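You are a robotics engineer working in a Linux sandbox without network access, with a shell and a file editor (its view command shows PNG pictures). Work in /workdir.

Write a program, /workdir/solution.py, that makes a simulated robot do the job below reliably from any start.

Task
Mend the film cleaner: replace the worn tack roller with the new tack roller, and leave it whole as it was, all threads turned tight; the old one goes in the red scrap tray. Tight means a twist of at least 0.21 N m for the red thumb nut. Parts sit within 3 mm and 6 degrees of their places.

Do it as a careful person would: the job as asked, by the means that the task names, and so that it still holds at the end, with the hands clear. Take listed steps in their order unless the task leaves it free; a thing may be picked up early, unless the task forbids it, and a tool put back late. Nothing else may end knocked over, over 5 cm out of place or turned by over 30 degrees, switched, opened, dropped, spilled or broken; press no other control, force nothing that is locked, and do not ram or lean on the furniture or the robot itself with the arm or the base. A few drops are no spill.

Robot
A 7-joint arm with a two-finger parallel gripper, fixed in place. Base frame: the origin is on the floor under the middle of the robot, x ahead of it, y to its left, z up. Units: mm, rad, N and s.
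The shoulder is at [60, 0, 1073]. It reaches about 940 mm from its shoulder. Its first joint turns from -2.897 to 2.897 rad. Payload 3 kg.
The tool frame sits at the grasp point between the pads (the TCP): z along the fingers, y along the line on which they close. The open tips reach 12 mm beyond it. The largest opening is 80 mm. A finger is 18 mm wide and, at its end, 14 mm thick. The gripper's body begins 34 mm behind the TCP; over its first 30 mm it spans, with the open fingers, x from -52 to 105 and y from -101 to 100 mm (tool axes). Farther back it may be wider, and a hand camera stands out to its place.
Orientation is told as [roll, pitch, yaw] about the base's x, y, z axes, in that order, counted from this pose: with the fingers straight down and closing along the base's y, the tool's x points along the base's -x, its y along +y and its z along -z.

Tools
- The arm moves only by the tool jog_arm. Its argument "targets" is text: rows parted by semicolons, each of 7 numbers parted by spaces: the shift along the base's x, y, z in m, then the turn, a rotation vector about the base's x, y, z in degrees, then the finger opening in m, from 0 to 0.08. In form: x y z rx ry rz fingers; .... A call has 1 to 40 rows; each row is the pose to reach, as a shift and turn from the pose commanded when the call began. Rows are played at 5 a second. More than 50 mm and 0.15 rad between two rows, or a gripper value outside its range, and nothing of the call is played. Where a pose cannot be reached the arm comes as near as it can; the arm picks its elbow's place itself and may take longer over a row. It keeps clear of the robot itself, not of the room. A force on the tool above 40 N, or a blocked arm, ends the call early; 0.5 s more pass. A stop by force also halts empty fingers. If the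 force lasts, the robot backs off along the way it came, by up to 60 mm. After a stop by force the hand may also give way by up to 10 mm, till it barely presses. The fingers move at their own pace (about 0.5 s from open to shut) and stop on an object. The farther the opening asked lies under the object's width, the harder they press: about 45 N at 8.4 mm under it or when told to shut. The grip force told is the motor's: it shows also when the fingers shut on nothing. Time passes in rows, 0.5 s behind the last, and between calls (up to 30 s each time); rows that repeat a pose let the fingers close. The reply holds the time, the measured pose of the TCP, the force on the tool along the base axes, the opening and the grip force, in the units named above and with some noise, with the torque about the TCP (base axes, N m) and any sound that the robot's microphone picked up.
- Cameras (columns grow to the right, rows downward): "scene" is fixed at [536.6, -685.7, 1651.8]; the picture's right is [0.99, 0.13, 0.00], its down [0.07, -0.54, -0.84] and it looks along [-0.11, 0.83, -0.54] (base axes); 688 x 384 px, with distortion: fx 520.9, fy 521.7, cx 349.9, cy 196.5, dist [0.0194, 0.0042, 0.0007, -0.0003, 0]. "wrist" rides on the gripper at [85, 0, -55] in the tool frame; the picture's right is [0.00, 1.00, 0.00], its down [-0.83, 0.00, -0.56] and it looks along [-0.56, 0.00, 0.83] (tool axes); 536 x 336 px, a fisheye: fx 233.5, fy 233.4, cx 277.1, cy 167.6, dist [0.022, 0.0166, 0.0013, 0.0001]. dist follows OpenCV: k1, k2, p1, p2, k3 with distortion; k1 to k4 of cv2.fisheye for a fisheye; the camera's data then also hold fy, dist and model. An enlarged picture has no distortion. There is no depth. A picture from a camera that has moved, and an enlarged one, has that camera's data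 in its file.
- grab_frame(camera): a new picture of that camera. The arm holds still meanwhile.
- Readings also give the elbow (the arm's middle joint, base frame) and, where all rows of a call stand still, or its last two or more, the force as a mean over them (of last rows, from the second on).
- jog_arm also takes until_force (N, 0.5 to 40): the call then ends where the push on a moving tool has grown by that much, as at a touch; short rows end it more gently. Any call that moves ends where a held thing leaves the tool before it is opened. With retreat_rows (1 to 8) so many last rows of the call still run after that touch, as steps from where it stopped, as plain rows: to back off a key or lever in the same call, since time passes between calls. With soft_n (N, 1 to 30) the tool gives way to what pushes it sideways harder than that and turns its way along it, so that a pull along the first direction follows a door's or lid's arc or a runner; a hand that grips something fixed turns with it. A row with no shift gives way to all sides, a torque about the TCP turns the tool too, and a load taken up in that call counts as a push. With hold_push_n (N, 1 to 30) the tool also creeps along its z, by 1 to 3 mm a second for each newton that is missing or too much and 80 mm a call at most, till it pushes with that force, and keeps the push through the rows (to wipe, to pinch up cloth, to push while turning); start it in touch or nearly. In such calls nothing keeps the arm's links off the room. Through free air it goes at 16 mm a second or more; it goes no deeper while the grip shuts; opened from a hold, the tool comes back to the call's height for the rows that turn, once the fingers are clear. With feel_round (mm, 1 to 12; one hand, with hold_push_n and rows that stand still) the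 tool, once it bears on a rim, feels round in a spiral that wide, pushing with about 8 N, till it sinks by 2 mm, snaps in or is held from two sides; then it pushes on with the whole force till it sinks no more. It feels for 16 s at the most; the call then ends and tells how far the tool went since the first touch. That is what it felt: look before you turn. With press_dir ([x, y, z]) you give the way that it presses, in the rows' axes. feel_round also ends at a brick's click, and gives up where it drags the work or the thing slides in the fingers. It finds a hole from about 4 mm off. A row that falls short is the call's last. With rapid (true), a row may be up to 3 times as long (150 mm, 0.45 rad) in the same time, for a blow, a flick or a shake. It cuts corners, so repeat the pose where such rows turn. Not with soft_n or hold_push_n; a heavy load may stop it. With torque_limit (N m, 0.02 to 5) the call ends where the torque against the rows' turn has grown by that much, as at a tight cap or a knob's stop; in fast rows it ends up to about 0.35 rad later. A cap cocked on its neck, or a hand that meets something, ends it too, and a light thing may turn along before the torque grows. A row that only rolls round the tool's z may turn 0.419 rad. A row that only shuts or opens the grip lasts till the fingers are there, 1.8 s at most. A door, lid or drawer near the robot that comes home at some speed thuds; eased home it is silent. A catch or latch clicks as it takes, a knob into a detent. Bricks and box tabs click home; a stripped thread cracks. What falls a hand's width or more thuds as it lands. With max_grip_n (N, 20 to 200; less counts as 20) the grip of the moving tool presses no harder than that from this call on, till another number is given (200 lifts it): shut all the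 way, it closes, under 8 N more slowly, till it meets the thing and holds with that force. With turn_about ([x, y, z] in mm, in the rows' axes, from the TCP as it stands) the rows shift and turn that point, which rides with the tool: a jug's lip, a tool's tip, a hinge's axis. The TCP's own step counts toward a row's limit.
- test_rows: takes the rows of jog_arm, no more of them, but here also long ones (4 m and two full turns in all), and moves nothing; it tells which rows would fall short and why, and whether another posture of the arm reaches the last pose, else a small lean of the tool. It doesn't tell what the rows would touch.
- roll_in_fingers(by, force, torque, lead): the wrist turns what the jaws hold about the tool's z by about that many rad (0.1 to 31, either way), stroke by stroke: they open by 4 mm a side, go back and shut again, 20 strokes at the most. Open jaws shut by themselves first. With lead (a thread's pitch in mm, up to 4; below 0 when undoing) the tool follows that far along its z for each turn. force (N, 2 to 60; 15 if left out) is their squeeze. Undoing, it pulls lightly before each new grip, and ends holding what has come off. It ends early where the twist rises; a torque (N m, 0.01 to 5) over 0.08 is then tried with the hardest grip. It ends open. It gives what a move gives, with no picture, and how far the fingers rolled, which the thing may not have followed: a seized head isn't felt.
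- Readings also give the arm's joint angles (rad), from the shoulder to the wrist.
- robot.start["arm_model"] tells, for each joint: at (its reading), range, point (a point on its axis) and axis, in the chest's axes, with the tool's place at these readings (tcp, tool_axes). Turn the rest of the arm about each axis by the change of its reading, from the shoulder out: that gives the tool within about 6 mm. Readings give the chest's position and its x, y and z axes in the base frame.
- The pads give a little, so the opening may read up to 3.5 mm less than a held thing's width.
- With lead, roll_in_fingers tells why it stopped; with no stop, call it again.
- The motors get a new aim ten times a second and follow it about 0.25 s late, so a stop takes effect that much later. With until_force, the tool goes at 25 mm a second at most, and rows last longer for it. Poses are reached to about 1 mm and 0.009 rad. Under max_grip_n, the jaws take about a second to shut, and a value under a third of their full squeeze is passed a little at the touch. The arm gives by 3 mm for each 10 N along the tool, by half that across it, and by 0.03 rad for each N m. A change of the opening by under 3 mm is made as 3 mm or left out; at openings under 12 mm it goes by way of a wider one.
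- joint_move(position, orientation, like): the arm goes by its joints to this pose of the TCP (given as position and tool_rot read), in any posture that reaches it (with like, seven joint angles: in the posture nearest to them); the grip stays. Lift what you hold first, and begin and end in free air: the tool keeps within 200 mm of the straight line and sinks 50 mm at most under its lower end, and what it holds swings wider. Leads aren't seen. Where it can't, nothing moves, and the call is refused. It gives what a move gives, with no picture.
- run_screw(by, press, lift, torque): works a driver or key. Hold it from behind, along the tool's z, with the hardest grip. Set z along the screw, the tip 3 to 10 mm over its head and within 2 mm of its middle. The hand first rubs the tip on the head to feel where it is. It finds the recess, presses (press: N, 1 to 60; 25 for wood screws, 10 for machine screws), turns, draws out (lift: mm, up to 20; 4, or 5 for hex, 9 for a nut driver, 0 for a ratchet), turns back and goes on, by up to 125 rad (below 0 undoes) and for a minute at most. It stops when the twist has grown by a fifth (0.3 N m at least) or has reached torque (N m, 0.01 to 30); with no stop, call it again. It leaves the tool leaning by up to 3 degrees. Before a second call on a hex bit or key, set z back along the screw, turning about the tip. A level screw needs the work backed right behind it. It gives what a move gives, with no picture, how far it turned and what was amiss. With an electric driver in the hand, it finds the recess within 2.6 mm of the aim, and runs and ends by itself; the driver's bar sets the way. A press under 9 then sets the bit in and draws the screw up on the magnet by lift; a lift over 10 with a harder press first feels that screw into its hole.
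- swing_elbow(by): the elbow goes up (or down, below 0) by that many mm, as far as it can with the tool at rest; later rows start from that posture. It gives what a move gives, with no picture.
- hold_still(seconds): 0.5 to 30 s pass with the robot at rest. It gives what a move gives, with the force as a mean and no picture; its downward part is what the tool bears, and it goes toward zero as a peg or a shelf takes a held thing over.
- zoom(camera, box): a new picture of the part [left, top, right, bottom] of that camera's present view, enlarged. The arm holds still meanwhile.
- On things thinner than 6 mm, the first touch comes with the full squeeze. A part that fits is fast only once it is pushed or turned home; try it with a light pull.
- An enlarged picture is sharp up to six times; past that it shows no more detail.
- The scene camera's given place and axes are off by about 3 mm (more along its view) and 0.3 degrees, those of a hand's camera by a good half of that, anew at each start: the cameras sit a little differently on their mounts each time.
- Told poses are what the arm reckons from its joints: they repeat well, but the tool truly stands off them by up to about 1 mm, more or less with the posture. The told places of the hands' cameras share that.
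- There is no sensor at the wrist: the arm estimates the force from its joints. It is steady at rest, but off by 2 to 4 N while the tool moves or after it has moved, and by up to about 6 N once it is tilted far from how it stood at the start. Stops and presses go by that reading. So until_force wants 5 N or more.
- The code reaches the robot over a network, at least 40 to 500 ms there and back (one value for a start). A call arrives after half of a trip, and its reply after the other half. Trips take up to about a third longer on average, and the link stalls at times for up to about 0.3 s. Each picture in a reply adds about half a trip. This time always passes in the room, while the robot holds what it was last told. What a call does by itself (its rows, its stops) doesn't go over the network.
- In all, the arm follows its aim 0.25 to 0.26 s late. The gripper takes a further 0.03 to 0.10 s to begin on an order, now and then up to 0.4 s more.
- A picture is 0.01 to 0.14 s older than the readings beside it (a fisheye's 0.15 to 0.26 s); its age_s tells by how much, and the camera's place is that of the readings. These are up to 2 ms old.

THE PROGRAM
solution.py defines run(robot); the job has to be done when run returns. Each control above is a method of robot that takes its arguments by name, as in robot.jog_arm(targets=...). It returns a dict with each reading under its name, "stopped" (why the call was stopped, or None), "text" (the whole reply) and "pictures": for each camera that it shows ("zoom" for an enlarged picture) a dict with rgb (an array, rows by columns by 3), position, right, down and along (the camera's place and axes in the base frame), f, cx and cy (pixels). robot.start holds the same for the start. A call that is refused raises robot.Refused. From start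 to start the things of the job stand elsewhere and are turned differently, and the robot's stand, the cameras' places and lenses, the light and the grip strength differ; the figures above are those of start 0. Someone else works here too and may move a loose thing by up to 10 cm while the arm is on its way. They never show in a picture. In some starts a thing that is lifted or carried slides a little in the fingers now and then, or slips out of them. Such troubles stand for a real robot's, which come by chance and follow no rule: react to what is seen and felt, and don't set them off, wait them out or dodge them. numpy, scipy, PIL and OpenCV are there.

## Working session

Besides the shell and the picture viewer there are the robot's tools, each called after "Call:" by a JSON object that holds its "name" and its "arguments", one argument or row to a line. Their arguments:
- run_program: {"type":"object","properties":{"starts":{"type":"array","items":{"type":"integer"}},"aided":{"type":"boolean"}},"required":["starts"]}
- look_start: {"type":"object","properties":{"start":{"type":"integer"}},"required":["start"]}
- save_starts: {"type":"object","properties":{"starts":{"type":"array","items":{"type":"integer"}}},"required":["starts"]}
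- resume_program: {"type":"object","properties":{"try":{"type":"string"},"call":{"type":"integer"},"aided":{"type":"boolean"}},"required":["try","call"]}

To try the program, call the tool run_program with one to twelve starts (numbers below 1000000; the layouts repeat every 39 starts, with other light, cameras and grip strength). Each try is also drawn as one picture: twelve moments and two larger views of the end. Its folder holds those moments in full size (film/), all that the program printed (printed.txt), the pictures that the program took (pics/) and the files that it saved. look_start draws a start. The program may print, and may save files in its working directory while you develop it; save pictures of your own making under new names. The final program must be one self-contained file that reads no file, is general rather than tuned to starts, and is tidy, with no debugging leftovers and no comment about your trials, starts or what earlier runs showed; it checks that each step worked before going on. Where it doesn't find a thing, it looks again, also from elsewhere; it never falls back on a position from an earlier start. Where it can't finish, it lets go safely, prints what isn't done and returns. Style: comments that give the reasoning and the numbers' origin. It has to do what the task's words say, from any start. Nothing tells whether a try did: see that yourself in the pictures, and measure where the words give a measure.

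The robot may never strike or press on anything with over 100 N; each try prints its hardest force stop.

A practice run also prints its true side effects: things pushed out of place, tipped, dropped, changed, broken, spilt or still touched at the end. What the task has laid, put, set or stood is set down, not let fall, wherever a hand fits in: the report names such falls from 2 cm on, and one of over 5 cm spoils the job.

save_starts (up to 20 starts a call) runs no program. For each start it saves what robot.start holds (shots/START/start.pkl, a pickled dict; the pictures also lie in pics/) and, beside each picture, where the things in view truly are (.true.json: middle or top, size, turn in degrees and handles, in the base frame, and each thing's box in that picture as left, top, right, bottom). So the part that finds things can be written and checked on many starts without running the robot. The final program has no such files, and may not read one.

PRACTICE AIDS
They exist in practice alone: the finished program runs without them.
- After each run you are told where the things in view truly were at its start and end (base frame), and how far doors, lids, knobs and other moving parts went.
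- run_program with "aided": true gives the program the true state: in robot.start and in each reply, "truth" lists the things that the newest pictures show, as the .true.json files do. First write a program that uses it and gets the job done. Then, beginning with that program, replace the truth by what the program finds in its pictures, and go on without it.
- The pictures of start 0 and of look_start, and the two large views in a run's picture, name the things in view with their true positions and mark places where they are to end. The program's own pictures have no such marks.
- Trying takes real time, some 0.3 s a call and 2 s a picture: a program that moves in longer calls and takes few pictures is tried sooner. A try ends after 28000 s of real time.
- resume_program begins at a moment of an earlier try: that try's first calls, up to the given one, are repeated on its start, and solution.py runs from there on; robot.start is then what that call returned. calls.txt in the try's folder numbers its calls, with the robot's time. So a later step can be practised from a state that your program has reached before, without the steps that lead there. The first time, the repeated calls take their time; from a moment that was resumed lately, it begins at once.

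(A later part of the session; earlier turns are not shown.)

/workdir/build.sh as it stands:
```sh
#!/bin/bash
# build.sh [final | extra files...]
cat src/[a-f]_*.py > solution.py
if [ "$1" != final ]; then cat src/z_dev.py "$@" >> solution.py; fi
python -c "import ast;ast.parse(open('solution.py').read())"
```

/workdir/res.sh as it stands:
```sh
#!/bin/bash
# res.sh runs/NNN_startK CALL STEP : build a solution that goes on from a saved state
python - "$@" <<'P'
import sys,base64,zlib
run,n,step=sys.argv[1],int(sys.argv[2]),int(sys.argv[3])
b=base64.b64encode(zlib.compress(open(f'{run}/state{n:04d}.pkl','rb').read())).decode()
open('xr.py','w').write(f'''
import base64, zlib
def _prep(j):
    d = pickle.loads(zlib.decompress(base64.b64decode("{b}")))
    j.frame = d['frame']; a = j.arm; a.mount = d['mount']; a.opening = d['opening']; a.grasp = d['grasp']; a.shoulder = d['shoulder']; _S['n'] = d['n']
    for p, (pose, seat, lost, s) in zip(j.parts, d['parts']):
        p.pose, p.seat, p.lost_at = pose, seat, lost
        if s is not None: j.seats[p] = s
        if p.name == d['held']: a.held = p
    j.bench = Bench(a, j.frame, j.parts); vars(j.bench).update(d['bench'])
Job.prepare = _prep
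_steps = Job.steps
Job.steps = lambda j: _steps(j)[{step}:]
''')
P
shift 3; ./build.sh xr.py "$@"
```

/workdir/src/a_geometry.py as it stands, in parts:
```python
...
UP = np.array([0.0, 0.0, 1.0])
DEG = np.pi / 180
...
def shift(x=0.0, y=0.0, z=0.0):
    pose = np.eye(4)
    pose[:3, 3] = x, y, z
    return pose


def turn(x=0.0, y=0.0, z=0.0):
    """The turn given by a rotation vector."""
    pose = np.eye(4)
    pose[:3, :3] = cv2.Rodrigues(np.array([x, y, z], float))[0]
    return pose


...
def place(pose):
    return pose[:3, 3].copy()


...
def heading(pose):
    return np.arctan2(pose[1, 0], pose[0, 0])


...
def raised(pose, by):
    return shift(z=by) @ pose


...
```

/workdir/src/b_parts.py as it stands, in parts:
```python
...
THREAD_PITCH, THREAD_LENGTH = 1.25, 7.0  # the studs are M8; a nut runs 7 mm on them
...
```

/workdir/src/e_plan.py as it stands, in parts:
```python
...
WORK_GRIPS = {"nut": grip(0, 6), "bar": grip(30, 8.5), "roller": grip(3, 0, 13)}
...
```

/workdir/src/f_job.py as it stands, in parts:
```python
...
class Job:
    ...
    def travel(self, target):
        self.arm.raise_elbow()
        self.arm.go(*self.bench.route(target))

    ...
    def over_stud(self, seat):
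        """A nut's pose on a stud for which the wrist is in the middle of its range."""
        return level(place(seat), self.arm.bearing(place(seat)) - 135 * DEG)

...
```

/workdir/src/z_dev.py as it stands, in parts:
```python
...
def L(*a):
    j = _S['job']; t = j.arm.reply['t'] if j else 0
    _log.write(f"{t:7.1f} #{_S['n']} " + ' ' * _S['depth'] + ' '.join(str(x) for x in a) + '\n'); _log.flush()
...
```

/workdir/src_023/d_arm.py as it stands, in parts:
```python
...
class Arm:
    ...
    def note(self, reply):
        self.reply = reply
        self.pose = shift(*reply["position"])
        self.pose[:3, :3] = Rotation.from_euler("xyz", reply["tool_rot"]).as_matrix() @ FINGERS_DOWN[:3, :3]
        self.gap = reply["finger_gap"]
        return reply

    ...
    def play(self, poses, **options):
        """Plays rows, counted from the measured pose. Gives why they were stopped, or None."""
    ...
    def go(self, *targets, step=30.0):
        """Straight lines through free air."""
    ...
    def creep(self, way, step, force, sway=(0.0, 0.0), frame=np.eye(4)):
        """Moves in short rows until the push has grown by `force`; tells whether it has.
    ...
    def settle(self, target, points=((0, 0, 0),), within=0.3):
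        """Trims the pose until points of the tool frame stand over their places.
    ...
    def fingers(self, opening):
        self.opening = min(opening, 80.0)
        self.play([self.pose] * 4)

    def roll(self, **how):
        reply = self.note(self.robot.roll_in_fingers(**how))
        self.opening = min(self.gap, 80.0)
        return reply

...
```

View /workdir/runs/026_start31/film.png

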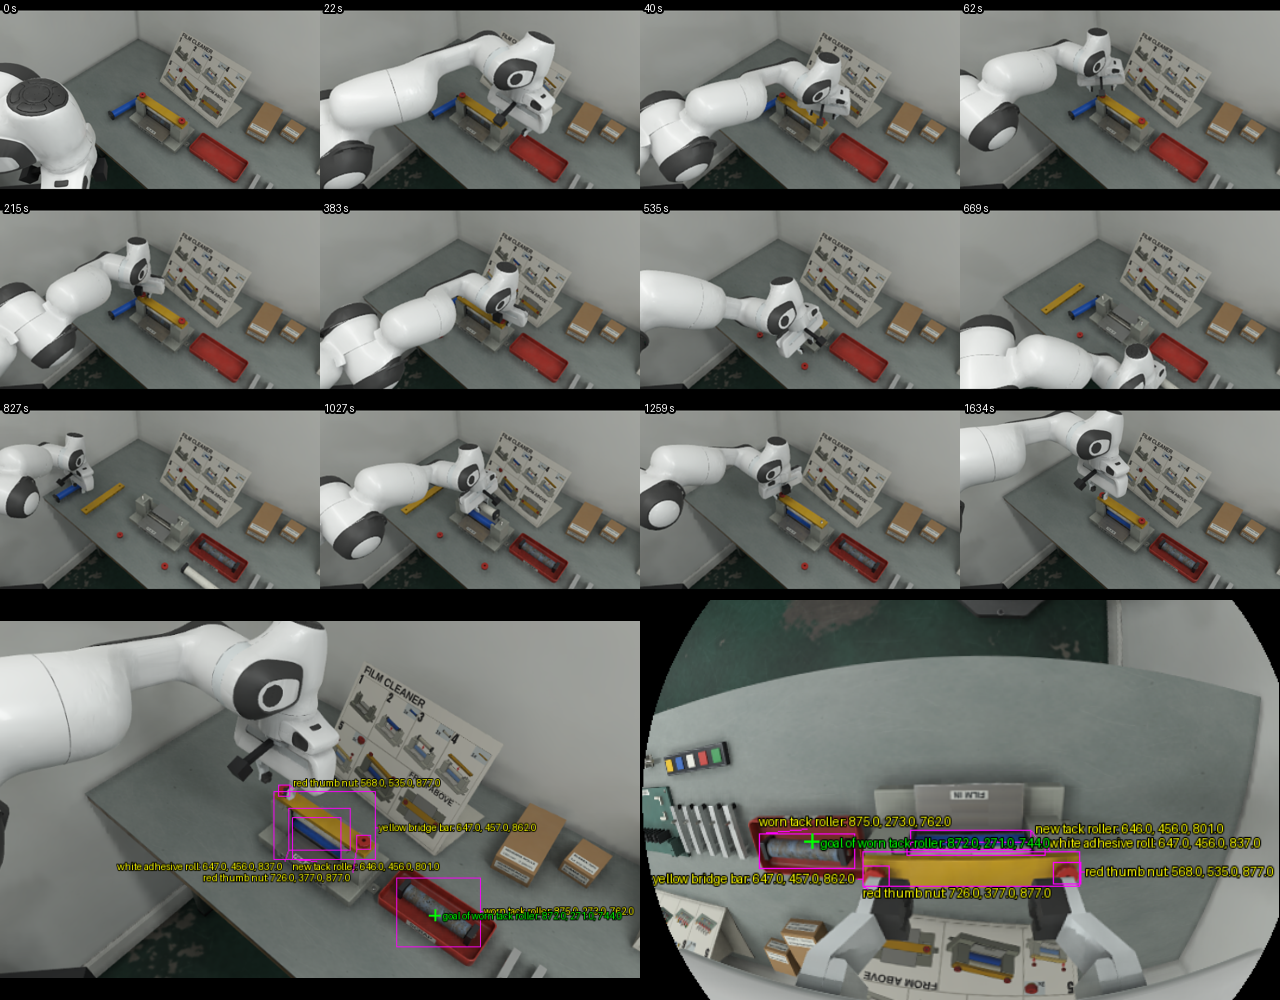

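```bash
cd /workdir && cat > x2.py <<'E'

def _exp(j):
    arm, nut = j.arm, j.nuts[0]
    seat = j.over_stud(j.seats[nut]); tool = seat @ WORK_GRIPS['nut']
    def yaw():
        T = arm.robot.grab_frame(camera='wrist')['truth']
        t = min((t for t in T if 'thumb' in t['name']), key=lambda t: np.linalg.norm(np.array(t['centre']) - place(seat)))
        return t['yaw'], t['centre'][2]
    def sweep(steps, tag):
        for d in steps:
            arm.play([arm.pose @ turn(z=d * DEG * k / 3) for k in (1, 2, 3, 3)])
            L('EXP', tag, 'tool %.1f' % (heading(arm.pose) / DEG), 'tz %.3f' % arm.reply['wrist_torque'][2], 'nut', yaw() if tag != 'air' else '')
    arm.opening = 51; j.travel(raised(tool, 40)); arm.settle(raised(tool, 40)); sweep([2] * 4 + [-2] * 4, 'air')
    arm.settle(raised(tool, 40)); arm.creep(UP * -40, 2, 10); arm.fingers(0); L('EXP', arm.gap, arm.reply['grip_force'], arm.reply['wrist_torque'], yaw())
    sweep([1] * 6 + [3] * 4, 'on'); arm.fingers(51); arm.fingers(0)
    sweep([-1] * 5 + [-3] * 8, 'off'); arm.fingers(51)
Job.steps = lambda j: [('exp', j.nuts[1], None)]
_b2 = Job.bring
Job.bring = lambda j, p, put: _exp(j) if put is None else _b2(j, p, put)
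E
ls runs/026_start2/state* runs/026_start17/state* | tail -11 | tr '\n' ' '; N=$(ls runs/026_start2/state* | tail -1 | grep -o '[0-9]*\.pkl' | sed 's/^0*//;s/.pkl//'); echo $N; ./res.sh runs/026_start2 $N 9 x2.py
```

```text
runs/026_start17/state0297.pkl runs/026_start2/state0037.pkl runs/026_start2/state0056.pkl runs/026_start2/state0075.pkl runs/026_start2/state0100.pkl runs/026_start2/state0117.pkl runs/026_start2/state0141.pkl runs/026_start2/state0196.pkl runs/026_start2/state0229.pkl runs/026_start2/state0263.pkl runs/026_start2/state0299.pkl 299
```

Call:
{"name": "resume_program", "arguments": {
  "try": "runs/026_start2",
  "call": 299,
  "aided": true
}}

```text
start 2: the program ran to its end; ended at 1263 s after 67 calls; force stops 0; side effects: none; picture: runs/027_start2/film.png
truly, at the start (base frame, mm): new tack roller middle [318.0, 797.0, 758.0], turned -128.0 degrees; white adhesive roll middle [506.0, 598.0, 837.0], turned -45.0 degrees; yellow bridge bar middle [506.0, 598.0, 862.0], turned -45.0 degrees; red thumb nut middle [426.0, 677.0, 877.0], turned -45.0 degrees; red thumb nut middle [585.0, 518.0, 877.0], turned -45.0 degrees; worn tack roller middle [506.0, 598.0, 801.0], turned -45.0 degrees; red scrap tray top [732.0, 414.0, 744.0], turned -45.0 degrees
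truly, at the end (base frame, mm): new tack roller middle [505.0, 598.0, 801.0], turned 135.0 degrees; white adhesive roll middle [506.0, 597.0, 837.0], turned -45.0 degrees; yellow bridge bar middle [506.0, 598.0, 862.0], turned -45.0 degrees; red thumb nut middle [426.0, 677.0, 877.0], turned -19.0 degrees; red thumb nut middle [506.0, 386.0, 749.0], turned 0.0 degrees; worn tack roller middle [733.0, 414.0, 762.0], turned -45.0 degrees; red scrap tray top [732.0, 414.0, 744.0], turned -45.0 degrees
Done: exp.
```

```bash
cd /workdir && grep EXP runs/027_start2/log.txt | cut -d' ' -f5- | cut -c1-100
```

```text
air tool -75.2 tz -0.020 nut 
air tool -77.3 tz 0.020 nut 
air tool -79.3 tz -0.030 nut 
air tool -81.2 tz -0.050 nut 
air tool -79.6 tz -0.070 nut 
air tool -77.7 tz -0.070 nut 
air tool -75.6 tz -0.090 nut 
air tool -73.5 tz -0.090 nut 
29.2 35.9 [0.18, -0.41, -0.15] (-39.0, 877.0)
on tool -74.1 tz 0.110 nut (-39.0, 877.0)
on tool -74.9 tz 0.060 nut (-39.0, 877.0)
on tool -76.1 tz -0.050 nut (-39.0, 877.0)
on tool -76.9 tz 0.070 nut (-39.0, 877.0)
on tool -78.0 tz 0.030 nut (-39.0, 877.0)
on tool -79.2 tz -0.170 nut (-39.0, 877.0)
on tool -82.1 tz 0.000 nut (-39.0, 877.0)
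on tool -84.5 tz 0.300 nut (-39.0, 877.0)
on tool -87.4 tz 0.440 nut (-41.0, 877.0)
on tool -90.4 tz 0.200 nut (-44.0, 877.0)
off tool -90.6 tz -0.110 nut (-44.0, 877.0)
off tool -89.6 tz -0.050 nut (-44.0, 877.0)
off tool -88.8 tz -0.150 nut (-43.0, 877.0)
off tool -87.8 tz -0.340 nut (-43.0, 877.0)
off tool -86.9 tz -0.490 nut (-42.0, 877.0)
off tool -83.8 tz -0.290 nut (-40.0, 877.0)
off tool -80.6 tz 0.070 nut (-37.0, 877.0)
off tool -77.6 tz 0.030 nut (-34.0, 877.0)
off tool -74.4 tz -0.280 nut (-31.0, 877.0)
off tool -71.7 tz -0.090 nut (-28.0, 877.0)
off tool -68.2 tz 0.090 nut (-25.0, 877.0)
off tool -65.4 tz -0.080 nut (-22.0, 877.0)
off tool -62.2 tz -0.020 nut (-19.0, 877.0)
```

```bash
cd /workdir && cat > x2.py <<'E'

def _exp(j):
    arm, nut = j.arm, j.nuts[0]
    seat = j.over_stud(j.seats[nut]); tool = seat @ WORK_GRIPS['nut']
    def yaw(r=None):
        T = (r or arm.robot.grab_frame(camera='wrist'))['truth']
        return min((t for t in T if 'thumb' in t['name']), key=lambda t: np.linalg.norm(np.array(t['centre']) - place(seat)))['yaw']
    def sweep(d, n, tag):
        out = []
        for _ in range(n):
            r = arm.note(arm.robot.jog_arm(targets=f'0 0 0 0 0 {-d} 0; 0 0 0 0 0 {-d} 0'))
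            out.append('%.0f:%.2f' % (yaw(), r['wrist_torque'][2]))
        L('EXP', tag, 'gap', arm.gap, ' '.join(out))
    arm.opening = 51; j.travel(raised(tool, 40)); arm.settle(raised(tool, 40)); arm.creep(UP * -40, 2, 10); arm.fingers(0)
    L('EXP start', yaw(), arm.gap, arm.reply['grip_force'])
    sweep(-0.75, 40, 'off'); sweep(0.75, 70, 'on'); sweep(-0.75, 50, 'off')
    for T in (0.33, 0.33, 0.33, 0.45, 0.45, 0.45, 0.6, 0.6):
        arm.fingers(45); arm.go(tool); arm.fingers(0); arm.play([arm.pose @ turn(z=-k * 5 * DEG) for k in range(1, 15)]); arm.fingers(45)
        out = [yaw()]
        for f, by in ((20, 6), (60, 6), (60, 6)):
            r = arm.roll(by=by, force=f, lead=THREAD_PITCH, torque=T); out.append((yaw(), r['fingers rolled'], (r['stopped'] or '')[-18:]))
            arm.go(shift(*(place(seat) + UP * 9 - place(arm.pose))) @ arm.pose, step=2)
        L('EXP', T, out)
Job.steps = lambda j: [('exp', j.nuts[1], None)]
_b2 = Job.bring
Job.bring = lambda j, p, put: _exp(j) if put is None else _b2(j, p, put)
E
./res.sh runs/026_start2 37 0 x2.py
```

```text
(no output)
```

Call:
{"name": "resume_program", "arguments": {
  "try": "runs/026_start2",
  "call": 37,
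  "aided": true
}}

```text
start 2: the program ran to its end; ended at 897 s after 446 calls; force stops 0; side effects: none; picture: runs/028_start2/film.png
truly, at the start (base frame, mm): new tack roller middle [318.0, 797.0, 758.0], turned -128.0 degrees; white adhesive roll middle [506.0, 598.0, 837.0], turned -45.0 degrees; yellow bridge bar middle [506.0, 598.0, 862.0], turned -45.0 degrees; red thumb nut middle [426.0, 677.0, 877.0], turned -45.0 degrees; red thumb nut middle [585.0, 518.0, 877.0], turned -45.0 degrees; worn tack roller middle [506.0, 598.0, 801.0], turned -45.0 degrees; red scrap tray top [732.0, 414.0, 744.0], turned -45.0 degrees
truly, at the end (base frame, mm): new tack roller middle [318.0, 797.0, 758.0], turned -128.0 degrees; white adhesive roll middle [506.0, 598.0, 837.0], turned -45.0 degrees; yellow bridge bar middle [506.0, 597.0, 862.0], turned -45.0 degrees; red thumb nut middle [426.0, 677.0, 877.0], turned -75.0 degrees; red thumb nut middle [585.0, 518.0, 877.0], turned -45.0 degrees; worn tack roller middle [506.0, 598.0, 801.0], turned -45.0 degrees; red scrap tray top [732.0, 414.0, 744.0], turned -45.0 degrees
Done: exp.
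```

```bash
cd /workdir && grep -E "EXP|crack|heard" runs/028_start2/log.txt | cut -d' ' -f4- | cut -c1-900
```

```text
79.3 #41 EXP start -45.0 29.2 36.0
#121 EXP off gap 29.2 -45:-0.24 -44:0.03 -43:-0.09 -42:0.01 -42:0.02 -41:-0.11 -40:-0.13 -40:-0.09 -39:0.00 -38:-0.06 -37:-0.10 -37:-0.04 -36:-0.17 -35:-0.19 -35:-0.16 -34:-0.18 -33:-0.16 -33:-0.17 -32:-0.16 -31:-0.13 -31:-0.13 -30:-0.07 -29:-0.12 -28:-0.09 -27:-0.06 -27:-0.04 -26:-0.05 -25:0.00 -25:0.00 -24:0.00 -23:-0.02 -22:-0.01 -22:-0.01 -21:0.01 -20:0.05 -19:0.03 -18:0.04 -17:0.03 -17:0.02 -16:0.05
#261 EXP on gap 28.9 -17:0.03 -18:0.05 -18:0.03 -19:0.03 -20:0.08 -21:0.05 -21:0.08 -22:0.08 -23:0.06 -23:0.04 -24:0.05 -25:0.04 -26:0.04 -27:0.03 -27:0.04 -28:0.01 -29:-0.01 -29:0.05 -30:0.01 -31:0.06 -32:0.00 -33:0.04 -33:0.01 -34:0.02 -35:0.04 -36:0.06 -36:0.05 -37:0.04 -38:0.04 -39:0.03 -39:-0.04 -40:-0.03 -41:0.09 -42:0.08 -42:-0.15 -43:0.02 -44:-0.09 -44:-0.12 -45:-0.21 -46:0.07 -47:-0.07 -47:-0.18 -48:-0.14 -49:-0.09 -50:-0.10 -50:-0.15 -51:-0.10 -51:-0.18 -52:0.12 -52:0.08 -53:0.25 -53:0.03 -54:0.14 -54:0.21 -55:0.04 -55:0.02 -56:-0.07 -56:0.22 -57:-0.03 -57:0.25 -57:0.27 -57:0.25 -57:-0.02 -58:0.19 -58:0.16 -58:0.01 -58:0.15 -58:0.06 -58:0.13 -58:-0.08
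#361 EXP off gap 28.5 -58:-0.42 -57:-0.32 -56:-0.42 -56:-0.10 -55:-0.38 -54:-0.22 -54:-0.05 -53:-0.36 -52:-0.23 -51:-0.17 -50:-0.16 -50:0.01 -49:-0.21 -48:-0.17 -47:-0.02 -46:-0.14 -46:-0.04 -45:-0.22 -43:-0.13 -43:0.02 -42:0.00 -41:-0.10 -40:-0.13 -39:-0.07 -38:-0.13 -37:-0.03 -36:-0.01 -35:-0.12 -34:-0.11 -34:-0.10 -33:-0.08 -32:-0.06 -31:-0.05 -30:-0.04 -30:-0.08 -29:-0.10 -28:-0.05 -27:-0.07 -26:-0.07 -25:-0.08 -24:-0.10 -24:-0.09 -23:-0.08 -22:-0.06 -21:-0.06 -20:-0.08 -19:-0.12 -18:-0.13 -17:-0.13 -16:-0.14
#376 EXP 0.33 [53.0, (-56.0, 1.955, 'e torque asked for'), (-71.0, 0.716, 'e torque asked for'), (-71.0, 0.017, 'e torque asked for')]
#391 EXP 0.33 [-19.0, (-58.0, 0.541, 'e torque asked for'), (-59.0, 0.017, 'e torque asked for'), (-61.0, 0.017, 'e torque asked for')]
#406 EXP 0.33 [9.0, (-65.0, 3.91, 'e torque asked for'), (-70.0, 0.0, 'e torque asked for'), (-70.0, 0.017, 'e torque asked for')]
#421 EXP 0.45 [-20.0, (-62.0, 4.311, 'e torque asked for'), (-64.0, 0.017, 'e torque asked for'), (-72.0, 3.159, 'e torque asked for')]
#436 EXP 0.45 [-20.0, (-64.0, 6.004, ''), (-65.0, 0.017, 'e torque asked for'), (-69.0, 0.367, 'e torque asked for')]
#451 EXP 0.45 [-19.0, (-63.0, 6.004, ''), (-59.0, 0.209, 'e torque asked for'), (-62.0, 0.017, 'e torque asked for')]
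#466 EXP 0.6 [8.0, (-58.0, 1.815, 'e torque asked for'), (-70.0, 0.017, 'e torque asked for'), (-73.0, 0.017, 'e torque asked for')]
#481 EXP 0.6 [-20.0, (-66.0, 4.311, 'e torque asked for'), (-69.0, 0.017, 'e torque asked for'), (-75.0, 6.004, '')]
```

```bash
cd /workdir; ls; cat build.sh; wc -l src/*.py; cat src/a_geometry.py src/b_parts.py
```

```text
build.sh
dev.py
e1.py
e10.py
e11.py
e12.py
e2.py
e3.py
e4.py
e5.py
e6.py
e7.py
e8.py
e9.py
ed.py
fix019.pkl
grid.py
lg.py
lib.py
m1.py
m10.py
m11.py
m12.py
m13.py
m2.py
m3.py
m4.py
m5.py
m6.py
m7.py
m8.py
m9.py
mk.sh
mont.py
o1.py
o2.py
ortho.py
p1.py
p2.py
p3.py
p4.py
pics
res.sh
runs
shots
solution.py
src
src_023
start0
t1.py
t2.py
t3.py
t4.py
t5.py
t6.py
t7.py
t_mount.py
tab.py
tv.py
x1.py
x2.py
xr.py
#!/bin/bash
# build.sh [final | extra files...]
cat src/[a-f]_*.py > solution.py
if [ "$1" != final ]; then cat src/z_dev.py "$@" >> solution.py; fi
python -c "import ast;ast.parse(open('solution.py').read())"
   96 src/a_geometry.py
  110 src/b_parts.py
  302 src/c_vision.py
  184 src/d_arm.py
  235 src/e_plan.py
  592 src/f_job.py
   78 src/z_dev.py
 1597 total
import collections
import contextlib
import copy
import itertools

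import cv2
import numpy as np
from scipy import ndimage
from scipy.optimize import least_squares
from scipy.spatial import ConvexHull
from scipy.spatial.transform import Rotation

# ======================================================================================
# Poses: 4 x 4 matrices, lengths in mm, angles in rad.
# ======================================================================================

UP = np.array([0.0, 0.0, 1.0])
DEG = np.pi / 180
# The tool's axes at tool_rot = 0, from the robot's description.
FINGERS_DOWN = np.diag([-1.0, 1.0, -1.0, 1.0])


def shift(x=0.0, y=0.0, z=0.0):
    pose = np.eye(4)
    pose[:3, 3] = x, y, z
    return pose


def turn(x=0.0, y=0.0, z=0.0):
    """The turn given by a rotation vector."""
    pose = np.eye(4)
    pose[:3, :3] = cv2.Rodrigues(np.array([x, y, z], float))[0]
    return pose


def nudge(step):
    """A small change of pose: three shifts, then a rotation vector."""
    return shift(*step[:3]) @ turn(*step[3:])


def inverse(pose):
    return np.linalg.inv(pose)


def moved(pose, points):
    return np.asarray(points, float) @ pose[:3, :3].T + pose[:3, 3]


def place(pose):
    return pose[:3, 3].copy()


def rotvec(pose):
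    return Rotation.from_matrix(pose[:3, :3]).as_rotvec()


def heading(pose):
    return np.arctan2(pose[1, 0], pose[0, 0])


def level(point, yaw=0.0):
    return shift(*point) @ turn(z=yaw)


def at_height(pose, z):
    return shift(z=z - pose[2, 3]) @ pose


def raised(pose, by):
    return shift(z=by) @ pose


def tilt(pose):
    """The angle between a pose's z and straight up."""
    return np.arccos(np.clip(pose[2, 2], -1, 1))


def unit(vectors):
    return vectors / np.maximum(np.linalg.norm(vectors, axis=-1, keepdims=True), 1e-9)


def box_distance(points, low, high):
    """Distance from points to a box along the axes; below 0 inside it."""
    out = np.maximum(np.asarray(low) - points, points - np.asarray(high))
    return np.linalg.norm(np.maximum(out, 0), axis=-1) + np.minimum(out.max(axis=-1), 0)


def box_between(eye, points, low, high):
    """Which of the points the box hides from the eye (the slab test)."""
    way = points - eye
    way = np.where(np.abs(way) < 1e-9, 1e-9, way)
    a, b = (np.asarray(low) - eye) / way, (np.asarray(high) - eye) / way
    enter, leave = np.minimum(a, b).max(axis=-1), np.maximum(a, b).min(axis=-1)
    return (enter < leave) & (enter < 1) & (leave > 0)


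# ======================================================================================
# The parts. Sizes are measured from pictures of them. A part's frame lies in its middle,
# x along its length, z up.
# ======================================================================================


class Solid:
    """A convex piece of a part, with the hue that sets it off. A hole is a flat disc.

    `cover` is a box inside it: what lies behind that is hidden for sure.
    """

    def __init__(self, corners, hue, hole=False):
        self.corners, self.hue, self.hole = corners, hue, hole
        self.middle = (corners.min(axis=0) + corners.max(axis=0)) / 2
        self.cover = corners.min(axis=0) + 1.2, corners.max(axis=0) - 1.2

    def shifted(self, *step):
        return Solid(self.corners + step, self.hue, self.hole)


def slab(half, rounding):
    """Corners of a box whose edges are rounded."""
    signs = np.array(list(itertools.product((-1, 1), repeat=3)))
    arc = unit(np.array(list(itertools.product((0, 1), repeat=3))[1:], float))
    return (signs[:, None] * (np.subtract(half, rounding) + rounding * arc)).reshape(-1, 3)


def lathe(*rings):
    """Corners of a round body about z, from pairs of radius and height."""
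    a = np.linspace(0, 2 * np.pi, 48, endpoint=False)
    return np.vstack([np.c_[r * np.cos(a), r * np.sin(a), np.full(48, z)] for r, z in rings])


def basin(*rims):
    """Corners of a tray, from each rim's half length, half width, corner radius and height."""
    rings = [(lathe((r, z)), (x - r, y - r, 0)) for x, y, r, z in rims]
    return np.vstack([ring + np.sign(ring + 1e-6) * half for ring, half in rings])


class Part:
    """A loose thing: its looks, and where it was last known to be (base frame).

    `marks` are its patches of colour seen from above, as colour, x, half length and half
    width. `width` is what the jaws read on it.
    """

    def __init__(self, name, kind, half, width, solids, marks):
        self.name, self.kind, self.half, self.width = name, kind, np.array(half, float), width
        self.solids, self.marks = solids, marks
        self.pose = None
        self.seat = None  # its place in the machine, while it is there
        self.lost_at = None  # where it slipped from the fingers

    def looks(self, pose):
        """The solids that show at a pose: a nut's boss does only when the nut has tumbled."""
        return [NUT_HEAD, NUT_BOSS] if self.kind == "nut" and tilt(pose) > 30 * DEG else self.solids


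def roller(name, colour, hue, block_hue="dark"):
    """A drum of 34 mm between two black bearing blocks of 36 x 36 x 12 mm."""
    drum = Solid(lathe((16.3, -74.8), (17, -74.1), (17, 74.1), (16.3, 74.8))[:, ::-1], hue)
    # The gaps at the drum's ends are as black as the blocks: no edge of a block shows there.
    drum.cover = (-79, -15.8, -15.8), (79, 15.8, 15.8)
    block = Solid(slab((6, 18, 18), 1.6), block_hue)
    return Part(name, "roller", (91, 18, 18), 33.5, [drum, block.shifted(-83, 0, 0), block.shifted(83, 0, 0)],
                [(colour, 0, 65, 13), ("dark", -84, 6, 15), ("dark", 84, 6, 15)])


# A nut's red head has 12 lobes of mean radius 14.65 mm. The brass boss lies under it.
NUT_HEAD = Solid(lathe((13.25, -2.9), (14.65, -1.5), (14.65, 7.1), (13.25, 8.5)), "red")
NUT_BOSS = Solid(lathe((9, -8.5), (9, -2.9)), "yellow")


def thumb_nut(name):
    hole = Solid(lathe((4.1, 8.5)), "any", True)
    return Part(name, "nut", (15, 15, 8.5), 29.2, [NUT_HEAD, hole], [("red", 0, 11, 11)])


def nut_on_table(lean):
    """A nut's pose over a point of the table when it leans toward x: 0 upright, pi upside down."""
    pose = turn(y=lean)
    return raised(pose, -moved(pose, np.vstack([NUT_HEAD.corners, NUT_BOSS.corners]))[:, 2].min())


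def bridge_bar():
    hole = Solid(lathe((5.1, 6)), "yellow", True)
    return Part("bridge bar", "bar", (130, 20, 6), 39.8,
                [Solid(slab((130, 20, 6), 1.1), "yellow"), hole.shifted(-STUD, 0, 0), hole.shifted(STUD, 0, 0)],
                [("yellow", 0, 128, 18)])


def scrap_tray():
    shell = Solid(basin((111, 51, 8, -15), (115, 55, 10, 13), (115, 55, 10, 15)), "red")
    return Part("scrap tray", "tray", (115, 55, 15), None, [shell], [("red", 0, 112, 52)])


# The machine's frame lies on the table under the middle of the rollers, x along them and y
# away from the robot. Heights of the parts' middles when they are in place:
TACK_SEAT, ROLL_SEAT, BAR_SEAT, NUT_SEAT = 61.0, 97.0, 121.8, 136.5
STUD, STUD_TOP, POST_TOP = 112.0, 140.0, 115.5
THREAD_PITCH, THREAD_LENGTH = 1.25, 7.0  # the studs are M8; a nut runs 7 mm on them
# The top of the whole machine, by which it is found.
MACHINE_TOP = [bridge_bar().solids[0].shifted(0, 0, BAR_SEAT)] + [
    solid.shifted(x, 0, NUT_SEAT) for x in (-STUD, STUD) for solid in thumb_nut("").solids]
# Base with its lugs, feed plates, and the posts with all that goes between and onto them.
MACHINE_BOXES = [((-137, -77, 0), (137, 77, 26)), ((-155, -12, 0), (155, 12, 12)),
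                 ((-77, -82, 0), (77, 82, 47)), ((-131, -33, 0), (131, 33, 146))]
```

```bash
cd /workdir; cat src/c_vision.py
```

```text
# ======================================================================================
# Seeing
# ======================================================================================

# The hand camera's told seat on the tool; the program measures how far it is off.
MOUNT = np.array([[0, -0.8269, -0.5624, 85], [1, 0, 0, 0], [0, -0.5624, 0.8269, -55], [0, 0, 0, 1.0]])
# Mixes of red, green and blue that are higher on a part than beside it. They are linear,
# so blur does not shift an edge. Red is weighted to be 0 on the yellow bar.
HUES = {"red": (1, -1.3, 0), "not red": (-1, 1.3, 0), "yellow": (0, 1, -1), "blue": (-1, 0, 1),
        "dark": (-0.5, -0.5, -0.5)}


class View:
    """A picture, its camera's pose, and boxes (pose, low, high) that hide things in it."""

    def __init__(self, picture, pose=None, screens=()):
        self.picture, self.pose, self.screens = picture, pose, list(screens)
        if pose is None:
            self.pose = shift(*picture["position"])
            self.pose[:3, :3] = np.array([picture[name] for name in ("right", "down", "along")]).T
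        # The palest third of a picture is table, walls and robot: that is taken for white.
        rgb = picture["rgb"].astype(np.float32)
        pale = rgb.min(axis=-1)
        self.colour = rgb / (np.median(rgb[pale >= np.percentile(pale, 70)], axis=0) + 1)

    def project(self, points):
        """Pixels of points, by OpenCV's lens models; -1 where they are not in the picture."""
        p = self.picture
        x, y, z = np.moveaxis(moved(inverse(self.pose), points), -1, 0)
        if p["model"] == "fisheye":
            across = np.hypot(x, y) + 1e-9
            angle = np.arctan2(across, z)
            scale = angle * np.polyval([*p["dist"][::-1], 1], angle ** 2) / across
            x, y, good = x * scale, y * scale, angle < 62 * DEG  # farther out it is black
        else:
            x, y = x / np.maximum(z, 1), y / np.maximum(z, 1)
            k1, k2, p1, p2, k3 = p["dist"]
            r2 = np.minimum(x * x + y * y, 2)
            scale, good = np.polyval([k3, k2, k1, 1], r2), (z > 1) & (r2 < 2)
            x, y = (x * scale + 2 * p1 * x * y + p2 * (r2 + 2 * x * x),
                    y * scale + 2 * p2 * x * y + p1 * (r2 + 2 * y * y))
        # cx and cy count from a pixel's corner, OpenCV counts from its middle.
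        pixels = np.stack([p["f"] * x + p["cx"], p["fy"] * y + p["cy"]], axis=-1) - 0.5
        good &= ((pixels >= 0) & (pixels <= np.subtract(self.colour.shape[1::-1], 1))).all(axis=-1)
        return np.where(good[..., None], pixels, -1).astype(np.float32)

    def rays(self, pixels):
        """The directions (base frame) in which pixels look."""
        p = self.picture
        lens = np.array([[p["f"], 0, p["cx"]], [0, p["fy"], p["cy"]], [0, 0, 1]])
        undistort = cv2.fisheye.undistortPoints if p["model"] == "fisheye" else cv2.undistortPoints
        flat = undistort(pixels[:, None] + 0.5, lens, np.array(p["dist"], float))[:, 0]
        return unit(np.c_[flat, np.ones(len(flat))] @ self.pose[:3, :3].T)

    def sample(self, grid):
        """Colours at a grid of points, and which of the points are in plain sight."""
        pixels = self.project(grid)
        seen = pixels[..., 0] >= 0
        for pose, low, high in self.screens:
            back = inverse(pose)
            seen[seen] = ~box_between(moved(back, place(self.pose)), moved(back, grid[seen]), low, high)
        return cv2.remap(self.colour, pixels, None, cv2.INTER_LINEAR), seen

    def behind(self, screens):
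        """The same view with more things in the way."""
        view = copy.copy(self)
        view.screens = self.screens + list(screens)
        return view


def outline(solid, eye, count=72):
    """Points on a solid's outline as seen from the eye, with the ways along it and outward."""
    middle = solid.middle
    rays = unit(solid.corners - eye)
    ahead = unit(rays[np.argmax(solid.corners[:, 0])] + rays[np.argmin(solid.corners[:, 0])] + unit(middle - eye))
    flat = rays @ np.linalg.svd(ahead[None])[2][1:].T / np.maximum(rays @ ahead, 0.02)[:, None]
    ring = solid.corners[ConvexHull(flat, qhull_options="QJ").vertices]
    sides = np.roll(ring, -1, axis=0) - ring
    # Long sides get fewer points than their due, so that a part's short ends have their say.
    lengths = np.linalg.norm(sides, axis=1)
    lengths = np.minimum(lengths, np.sqrt(40 * lengths))
    ends = np.cumsum(lengths)
    at = (np.arange(count) + 0.5) / count * ends[-1]
    i = np.searchsorted(ends, at)
    points = ring[i] + sides[i] * (1 - (ends[i] - at) / lengths[i])[:, None]
    outward = unit(np.cross(sides[i], points - eye))
    outward *= np.sign(np.sum(outward * (points - middle), axis=1))[:, None]
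    return points, unit(sides[i]), outward


def find_edges(view, solids, pose, reach):
    """Looks for each solid's outline up to `reach` mm (3 px at least) beside where it should be.

    Gives for each solid: how many outline points are in sight, those at which an edge was
    found, the normals of the planes through the camera in which these edges lie, and the
    width of a pixel there.
    """
    eye = moved(inverse(pose), place(view.pose))
    steps = np.linspace(-1, 1, 41)
    found = []
    for solid in solids:
        points, along, outward = outline(solid, eye)
        pixel = np.linalg.norm(points - eye, axis=1) / view.picture["f"]
        span = np.maximum(reach, 3 * pixel)
        lines = points[:, None] + outward[:, None] * np.outer(span, steps)[..., None]
        colour, seen = view.sample(moved(pose, lines))
        clear = seen[:, 12:29].all(axis=1)
        for other in solids:
            if other is not solid and not other.hole:
                clear &= ~box_between(eye, points, *other.cover)
        clear &= clear.mean() > 0.2  # scraps of a mostly hidden outline only catch wrong edges
        # The slope is smoothed over about a pixel and scaled to the height of the step.
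        blur = max(1.0, 16 * np.median(pixel / span))
        slope = ndimage.gaussian_filter1d(colour, blur, axis=1, order=1, mode="nearest") * blur * 2.5
        if solid.hue == "any":
            fall = np.linalg.norm(slope, axis=-1)
        else:
            fall = slope @ HUES[solid.hue] * (1 if solid.hole else -1)
        fall *= ndimage.minimum_filter1d(seen, 2 * int(2 * blur) + 1, axis=1)
        before, here, after = fall[:, :-2], fall[:, 1:-1], fall[:, 2:]
        peaks = here * (here >= np.maximum(before, after)) * (np.minimum(before, after) > 0)
        best = np.arange(len(points)), np.argmax(np.minimum(peaks, 0.3) * np.exp(-steps[1:-1] ** 2), axis=1)
        good = clear & (peaks[best] > 0.035)  # above the grain
        between = (before - after)[best] / np.minimum(before - 2 * here + after, -1e-9)[best] / 2
        offset = span * (steps[1:-1][best[1]] + between / 20)
        normals = unit(np.cross(along, points + outward * offset[:, None] - eye))
        normals = normals @ (inverse(view.pose) @ pose)[:3, :3].T
        found.append((clear.sum(), points[good], normals[good], pixel[good]))
    return found


# What a fit gives: the pose, the share of the outline that was found (for the worst solid, and
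# for all solids and holes together), and the correction to the camera's seat.
Match = collections.namedtuple("Match", "pose share overall fix")


def fit(views, solids, pose, spread, reaches=(8, 4, 2, 1.2), mount_spread=(0,) * 6):
    """Moves a part's pose until its outline lies on the edges in the pictures.

    `spread` tells how far each of the six freedoms (the part's axes) may be off; with
    `mount_spread` the camera's seat on the hand is fitted too.
    """
    spread = np.r_[spread, mount_spread]
    free = spread > 0

    def state(values):
        step = np.zeros(12)
        step[free] = values * spread[free]
        return pose @ nudge(step[:6]), nudge(step[6:])

    def misses(values, edges):
        """Distances from the edges, in units of their noise: 0.2 mm and a third of a pixel."""
        part, fix = state(values)
        to_cameras = [inverse(view.pose @ fix) @ part for view in views]
        return [[np.sum(moved(to_camera, points) * normals, axis=1) / np.hypot(0.2, 0.35 * pixel)
                 for _, points, normals, pixel in found] for to_camera, found in zip(to_cameras, edges)]

    def residuals(values, edges, scale):
        """Far misses count less (Cauchy). Neighbouring points err alike, so the spread counts thrice."""
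        miss = np.concatenate([*itertools.chain(*misses(values, edges))]) / scale
        return np.r_[np.sign(miss) * scale * np.sqrt(np.log1p(miss ** 2)), np.sqrt(3) * values]

    values = np.zeros(free.sum())
    for reach in reaches:
        part, fix = state(values)
        edges = []
        for view in map(copy.copy, views):
            view.pose = view.pose @ fix
            edges.append(find_edges(view, solids, part, reach))
        values = least_squares(residuals, values, args=(edges, reach), method="lm", max_nfev=150).x
    hits = np.sum([[np.sum(np.abs(miss) < 3) for miss in row] for row in misses(values, edges)], axis=0)
    tried = np.sum([[entry[0] for entry in found] for found in edges], axis=0)
    shares = [hit / n for hit, n, solid in zip(hits, tried, solids) if n and not solid.hole]
    part, fix = state(values)
    return Match(part, min(shares, default=0.0), hits.sum() / max(tried.sum(), 1), fix)


def best_match(matches, good):
    """The first match with a good share, or else the best one. Later ones are not worked out."""
    best = Match(None, 0.0, 0.0, None)
    for match in matches:
        if match.share > best.share:
            best = match
        if best.share > good:
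            break
    return best


def ramp(value, none, full):
    return np.clip((value - none) / (full - none), 0, 1)


def colour_maps(colour):
    """How much each pixel is of each colour, from 0 to 1. Shares of the sum are proof against shade."""
    r, g, b = np.moveaxis(colour, -1, 0)
    total = r + g + b + 0.1
    maps = {"red": ramp((r - np.maximum(g, b)) / total, 0.12, 0.22),
            "yellow": ramp((np.minimum(r, g) - b) / total, 0.14, 0.22),
            "blue": ramp((b - r) / total, 0.2, 0.32)}
    # The light is uneven, so dark and white are what stands out within 17 pixels or cells.
    plain, window = 1 - np.maximum.reduce(list(maps.values())), np.ones((17, 17), np.uint8)
    maps["dark"] = plain * ramp(total / cv2.morphologyEx(total, cv2.MORPH_CLOSE, window), 0.85, 0.6)
    maps["white"] = plain * ramp(total / cv2.morphologyEx(total, cv2.MORPH_OPEN, window), 1.1, 1.3)
    # The worn roller is as grey as the table, but has brown and blue patches.
    tint = (b - r) / total
    patches = cv2.blur(np.abs(tint - cv2.medianBlur(tint, 5)), (5, 5))
    maps["mottled"] = cv2.erode(plain, window[:3, :3]) * ramp(patches, 0.003, 0.009)
    return maps


def find_machine(view, shoulder):
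    """The machine's pose from one picture, or None.

    Each yellow patch is tried as the bar, whose length gives its distance. The bars drawn on
    the instruction card are small, so they come out far beyond the arm's reach.
    """
    yellow = (colour_maps(view.colour)["yellow"] > 0.5).astype(np.uint8)
    _, labels, stats, _ = cv2.connectedComponentsWithStats(yellow)
    best, best_share = None, 0.5
    for label in 1 + np.argsort(-stats[1:, cv2.CC_STAT_AREA])[:8]:
        rays = view.rays(np.argwhere(labels == label)[:, ::-1])
        if len(rays) < 40 or rays[:, 2].max() > -0.1:
            continue
        flat = rays / -rays[:, 2:]
        way = np.linalg.svd(flat - flat.mean(axis=0), full_matrices=False)[2][0]
        first, last = np.percentile(flat @ way, (1, 99))
        middle = flat.mean(axis=0) + way * ((first + last) / 2 - flat.mean(axis=0) @ way)
        middle = place(view.pose) + middle * 250 / (last - first)
        if np.linalg.norm(middle - shoulder) > 1100:
            continue
        way *= np.sign(np.cross(way, middle - shoulder)[2])
        guess = level(middle - UP * BAR_SEAT, np.arctan2(way[1], way[0]))
        match = fit([view], MACHINE_TOP, guess, (60, 60, 60, 0, 0, 0.1), (14, 10, 6, 3, 2))
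        if match.share > best_share:
            best, best_share = match.pose, match.share
    return best


CELL = 3.0  # of all maps of the table


def cells(middle, half):
    spans = (np.arange(m - h, m + h, CELL) for m, h in zip(middle, half))
    return np.stack(np.meshgrid(*spans, indexing="ij"), axis=-1)


class TopView:
    """Pictures laid onto a level plane of the machine's frame. The table's colour is made 1."""

    def __init__(self, views, frame, grid, height):
        self.frame, self.grid, self.height = frame, grid, height
        points = moved(frame, np.dstack([grid, np.full(grid.shape[:2], height)]))
        self.colours, weights = [], []
        for view in views:
            colour, seen = view.sample(points)
            # Steep sight counts most: there things hide the least of the table.
            weight = seen * unit(place(view.pose) - points)[..., 2] ** 8
            # Each picture has its own exposure. Most of the grey under the camera is table.
            grey = (weight > 0.1 * weight.max()) & (np.ptp(colour, axis=-1) < 0.25 * colour.mean(axis=-1))
            self.colours.append(colour / (np.median(colour[grey], axis=0) if grey.any() else 1))
            weights.append(weight)
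        self.seen = np.sum(weights, axis=0) > 1e-5
        self.weights = (weights / (np.sum(weights, axis=0) + 1e-12)).astype(np.float32)

    def bare(self):
        """How much each cell shows the table's own colour, shaded or not, and no edge."""
        votes = 0
        for colour, weight in zip(self.colours, self.weights):
            ratio = np.log(cv2.GaussianBlur(colour, (0, 0), 1) + 0.02)
            light = ratio.mean(axis=-1)
            even = (np.ptp(ratio, axis=-1) < 0.13) & (np.hypot(*np.gradient(light)) < 0.03)
            votes = votes + weight * (even & (light > -0.5) & (light < 0.3))
        return votes

    def candidates(self, part, allowed):
        """Poses in the allowed cells at which the part's marks stand out, the best first."""
        blend = np.einsum("vxy,vxyc->xyc", self.weights, self.colours)
        maps = colour_maps(np.where(self.seen[..., None], blend, 1).astype(np.float32))
        # A part that is half hidden rather goes on out of sight than over bare table.
        # Blur makes the score peak where a mark lies in the middle of its patch.
        maps = {name: cv2.GaussianBlur(np.where(self.seen, values, 0.25), (0, 0), 1.5) for name, values in maps.items()}
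        count = int((np.hypot(*part.half[:2]) + 25) / CELL)
        x, y = np.mgrid[-count:count + 1, -count:count + 1] * CELL
        yaws = [0.0] if part.kind == "nut" else np.arange(0, 180, 5) * DEG
        scores = []
        for yaw in yaws:
            along, across, marks = x * np.cos(yaw) + y * np.sin(yaw), y * np.cos(yaw) - x * np.sin(yaw), []
            for colour, at, length, width in part.marks:
                out = np.maximum(np.abs(along - at) - length, np.abs(across) - width)
                inside, around = out <= 0, (out > 10) & (out < 22)
                kernel = inside / inside.sum() - around / around.sum()
                marks.append(cv2.filter2D(maps[colour], -1, kernel, borderType=cv2.BORDER_CONSTANT))
            scores.append((np.min(marks, axis=0) + np.mean(marks, axis=0)) / 2)
        score, which = np.max(scores, axis=0) * allowed, np.argmax(scores, axis=0)
        for _ in range(4):
            cell = np.unravel_index(np.argmax(score), score.shape)
            if score[cell] < 0.25:
                return
            yield self.frame @ level((*self.grid[cell], self.height), yaws[which[cell]])
            score[np.linalg.norm(self.grid - self.grid[cell], axis=-1) < 25] = 0
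```

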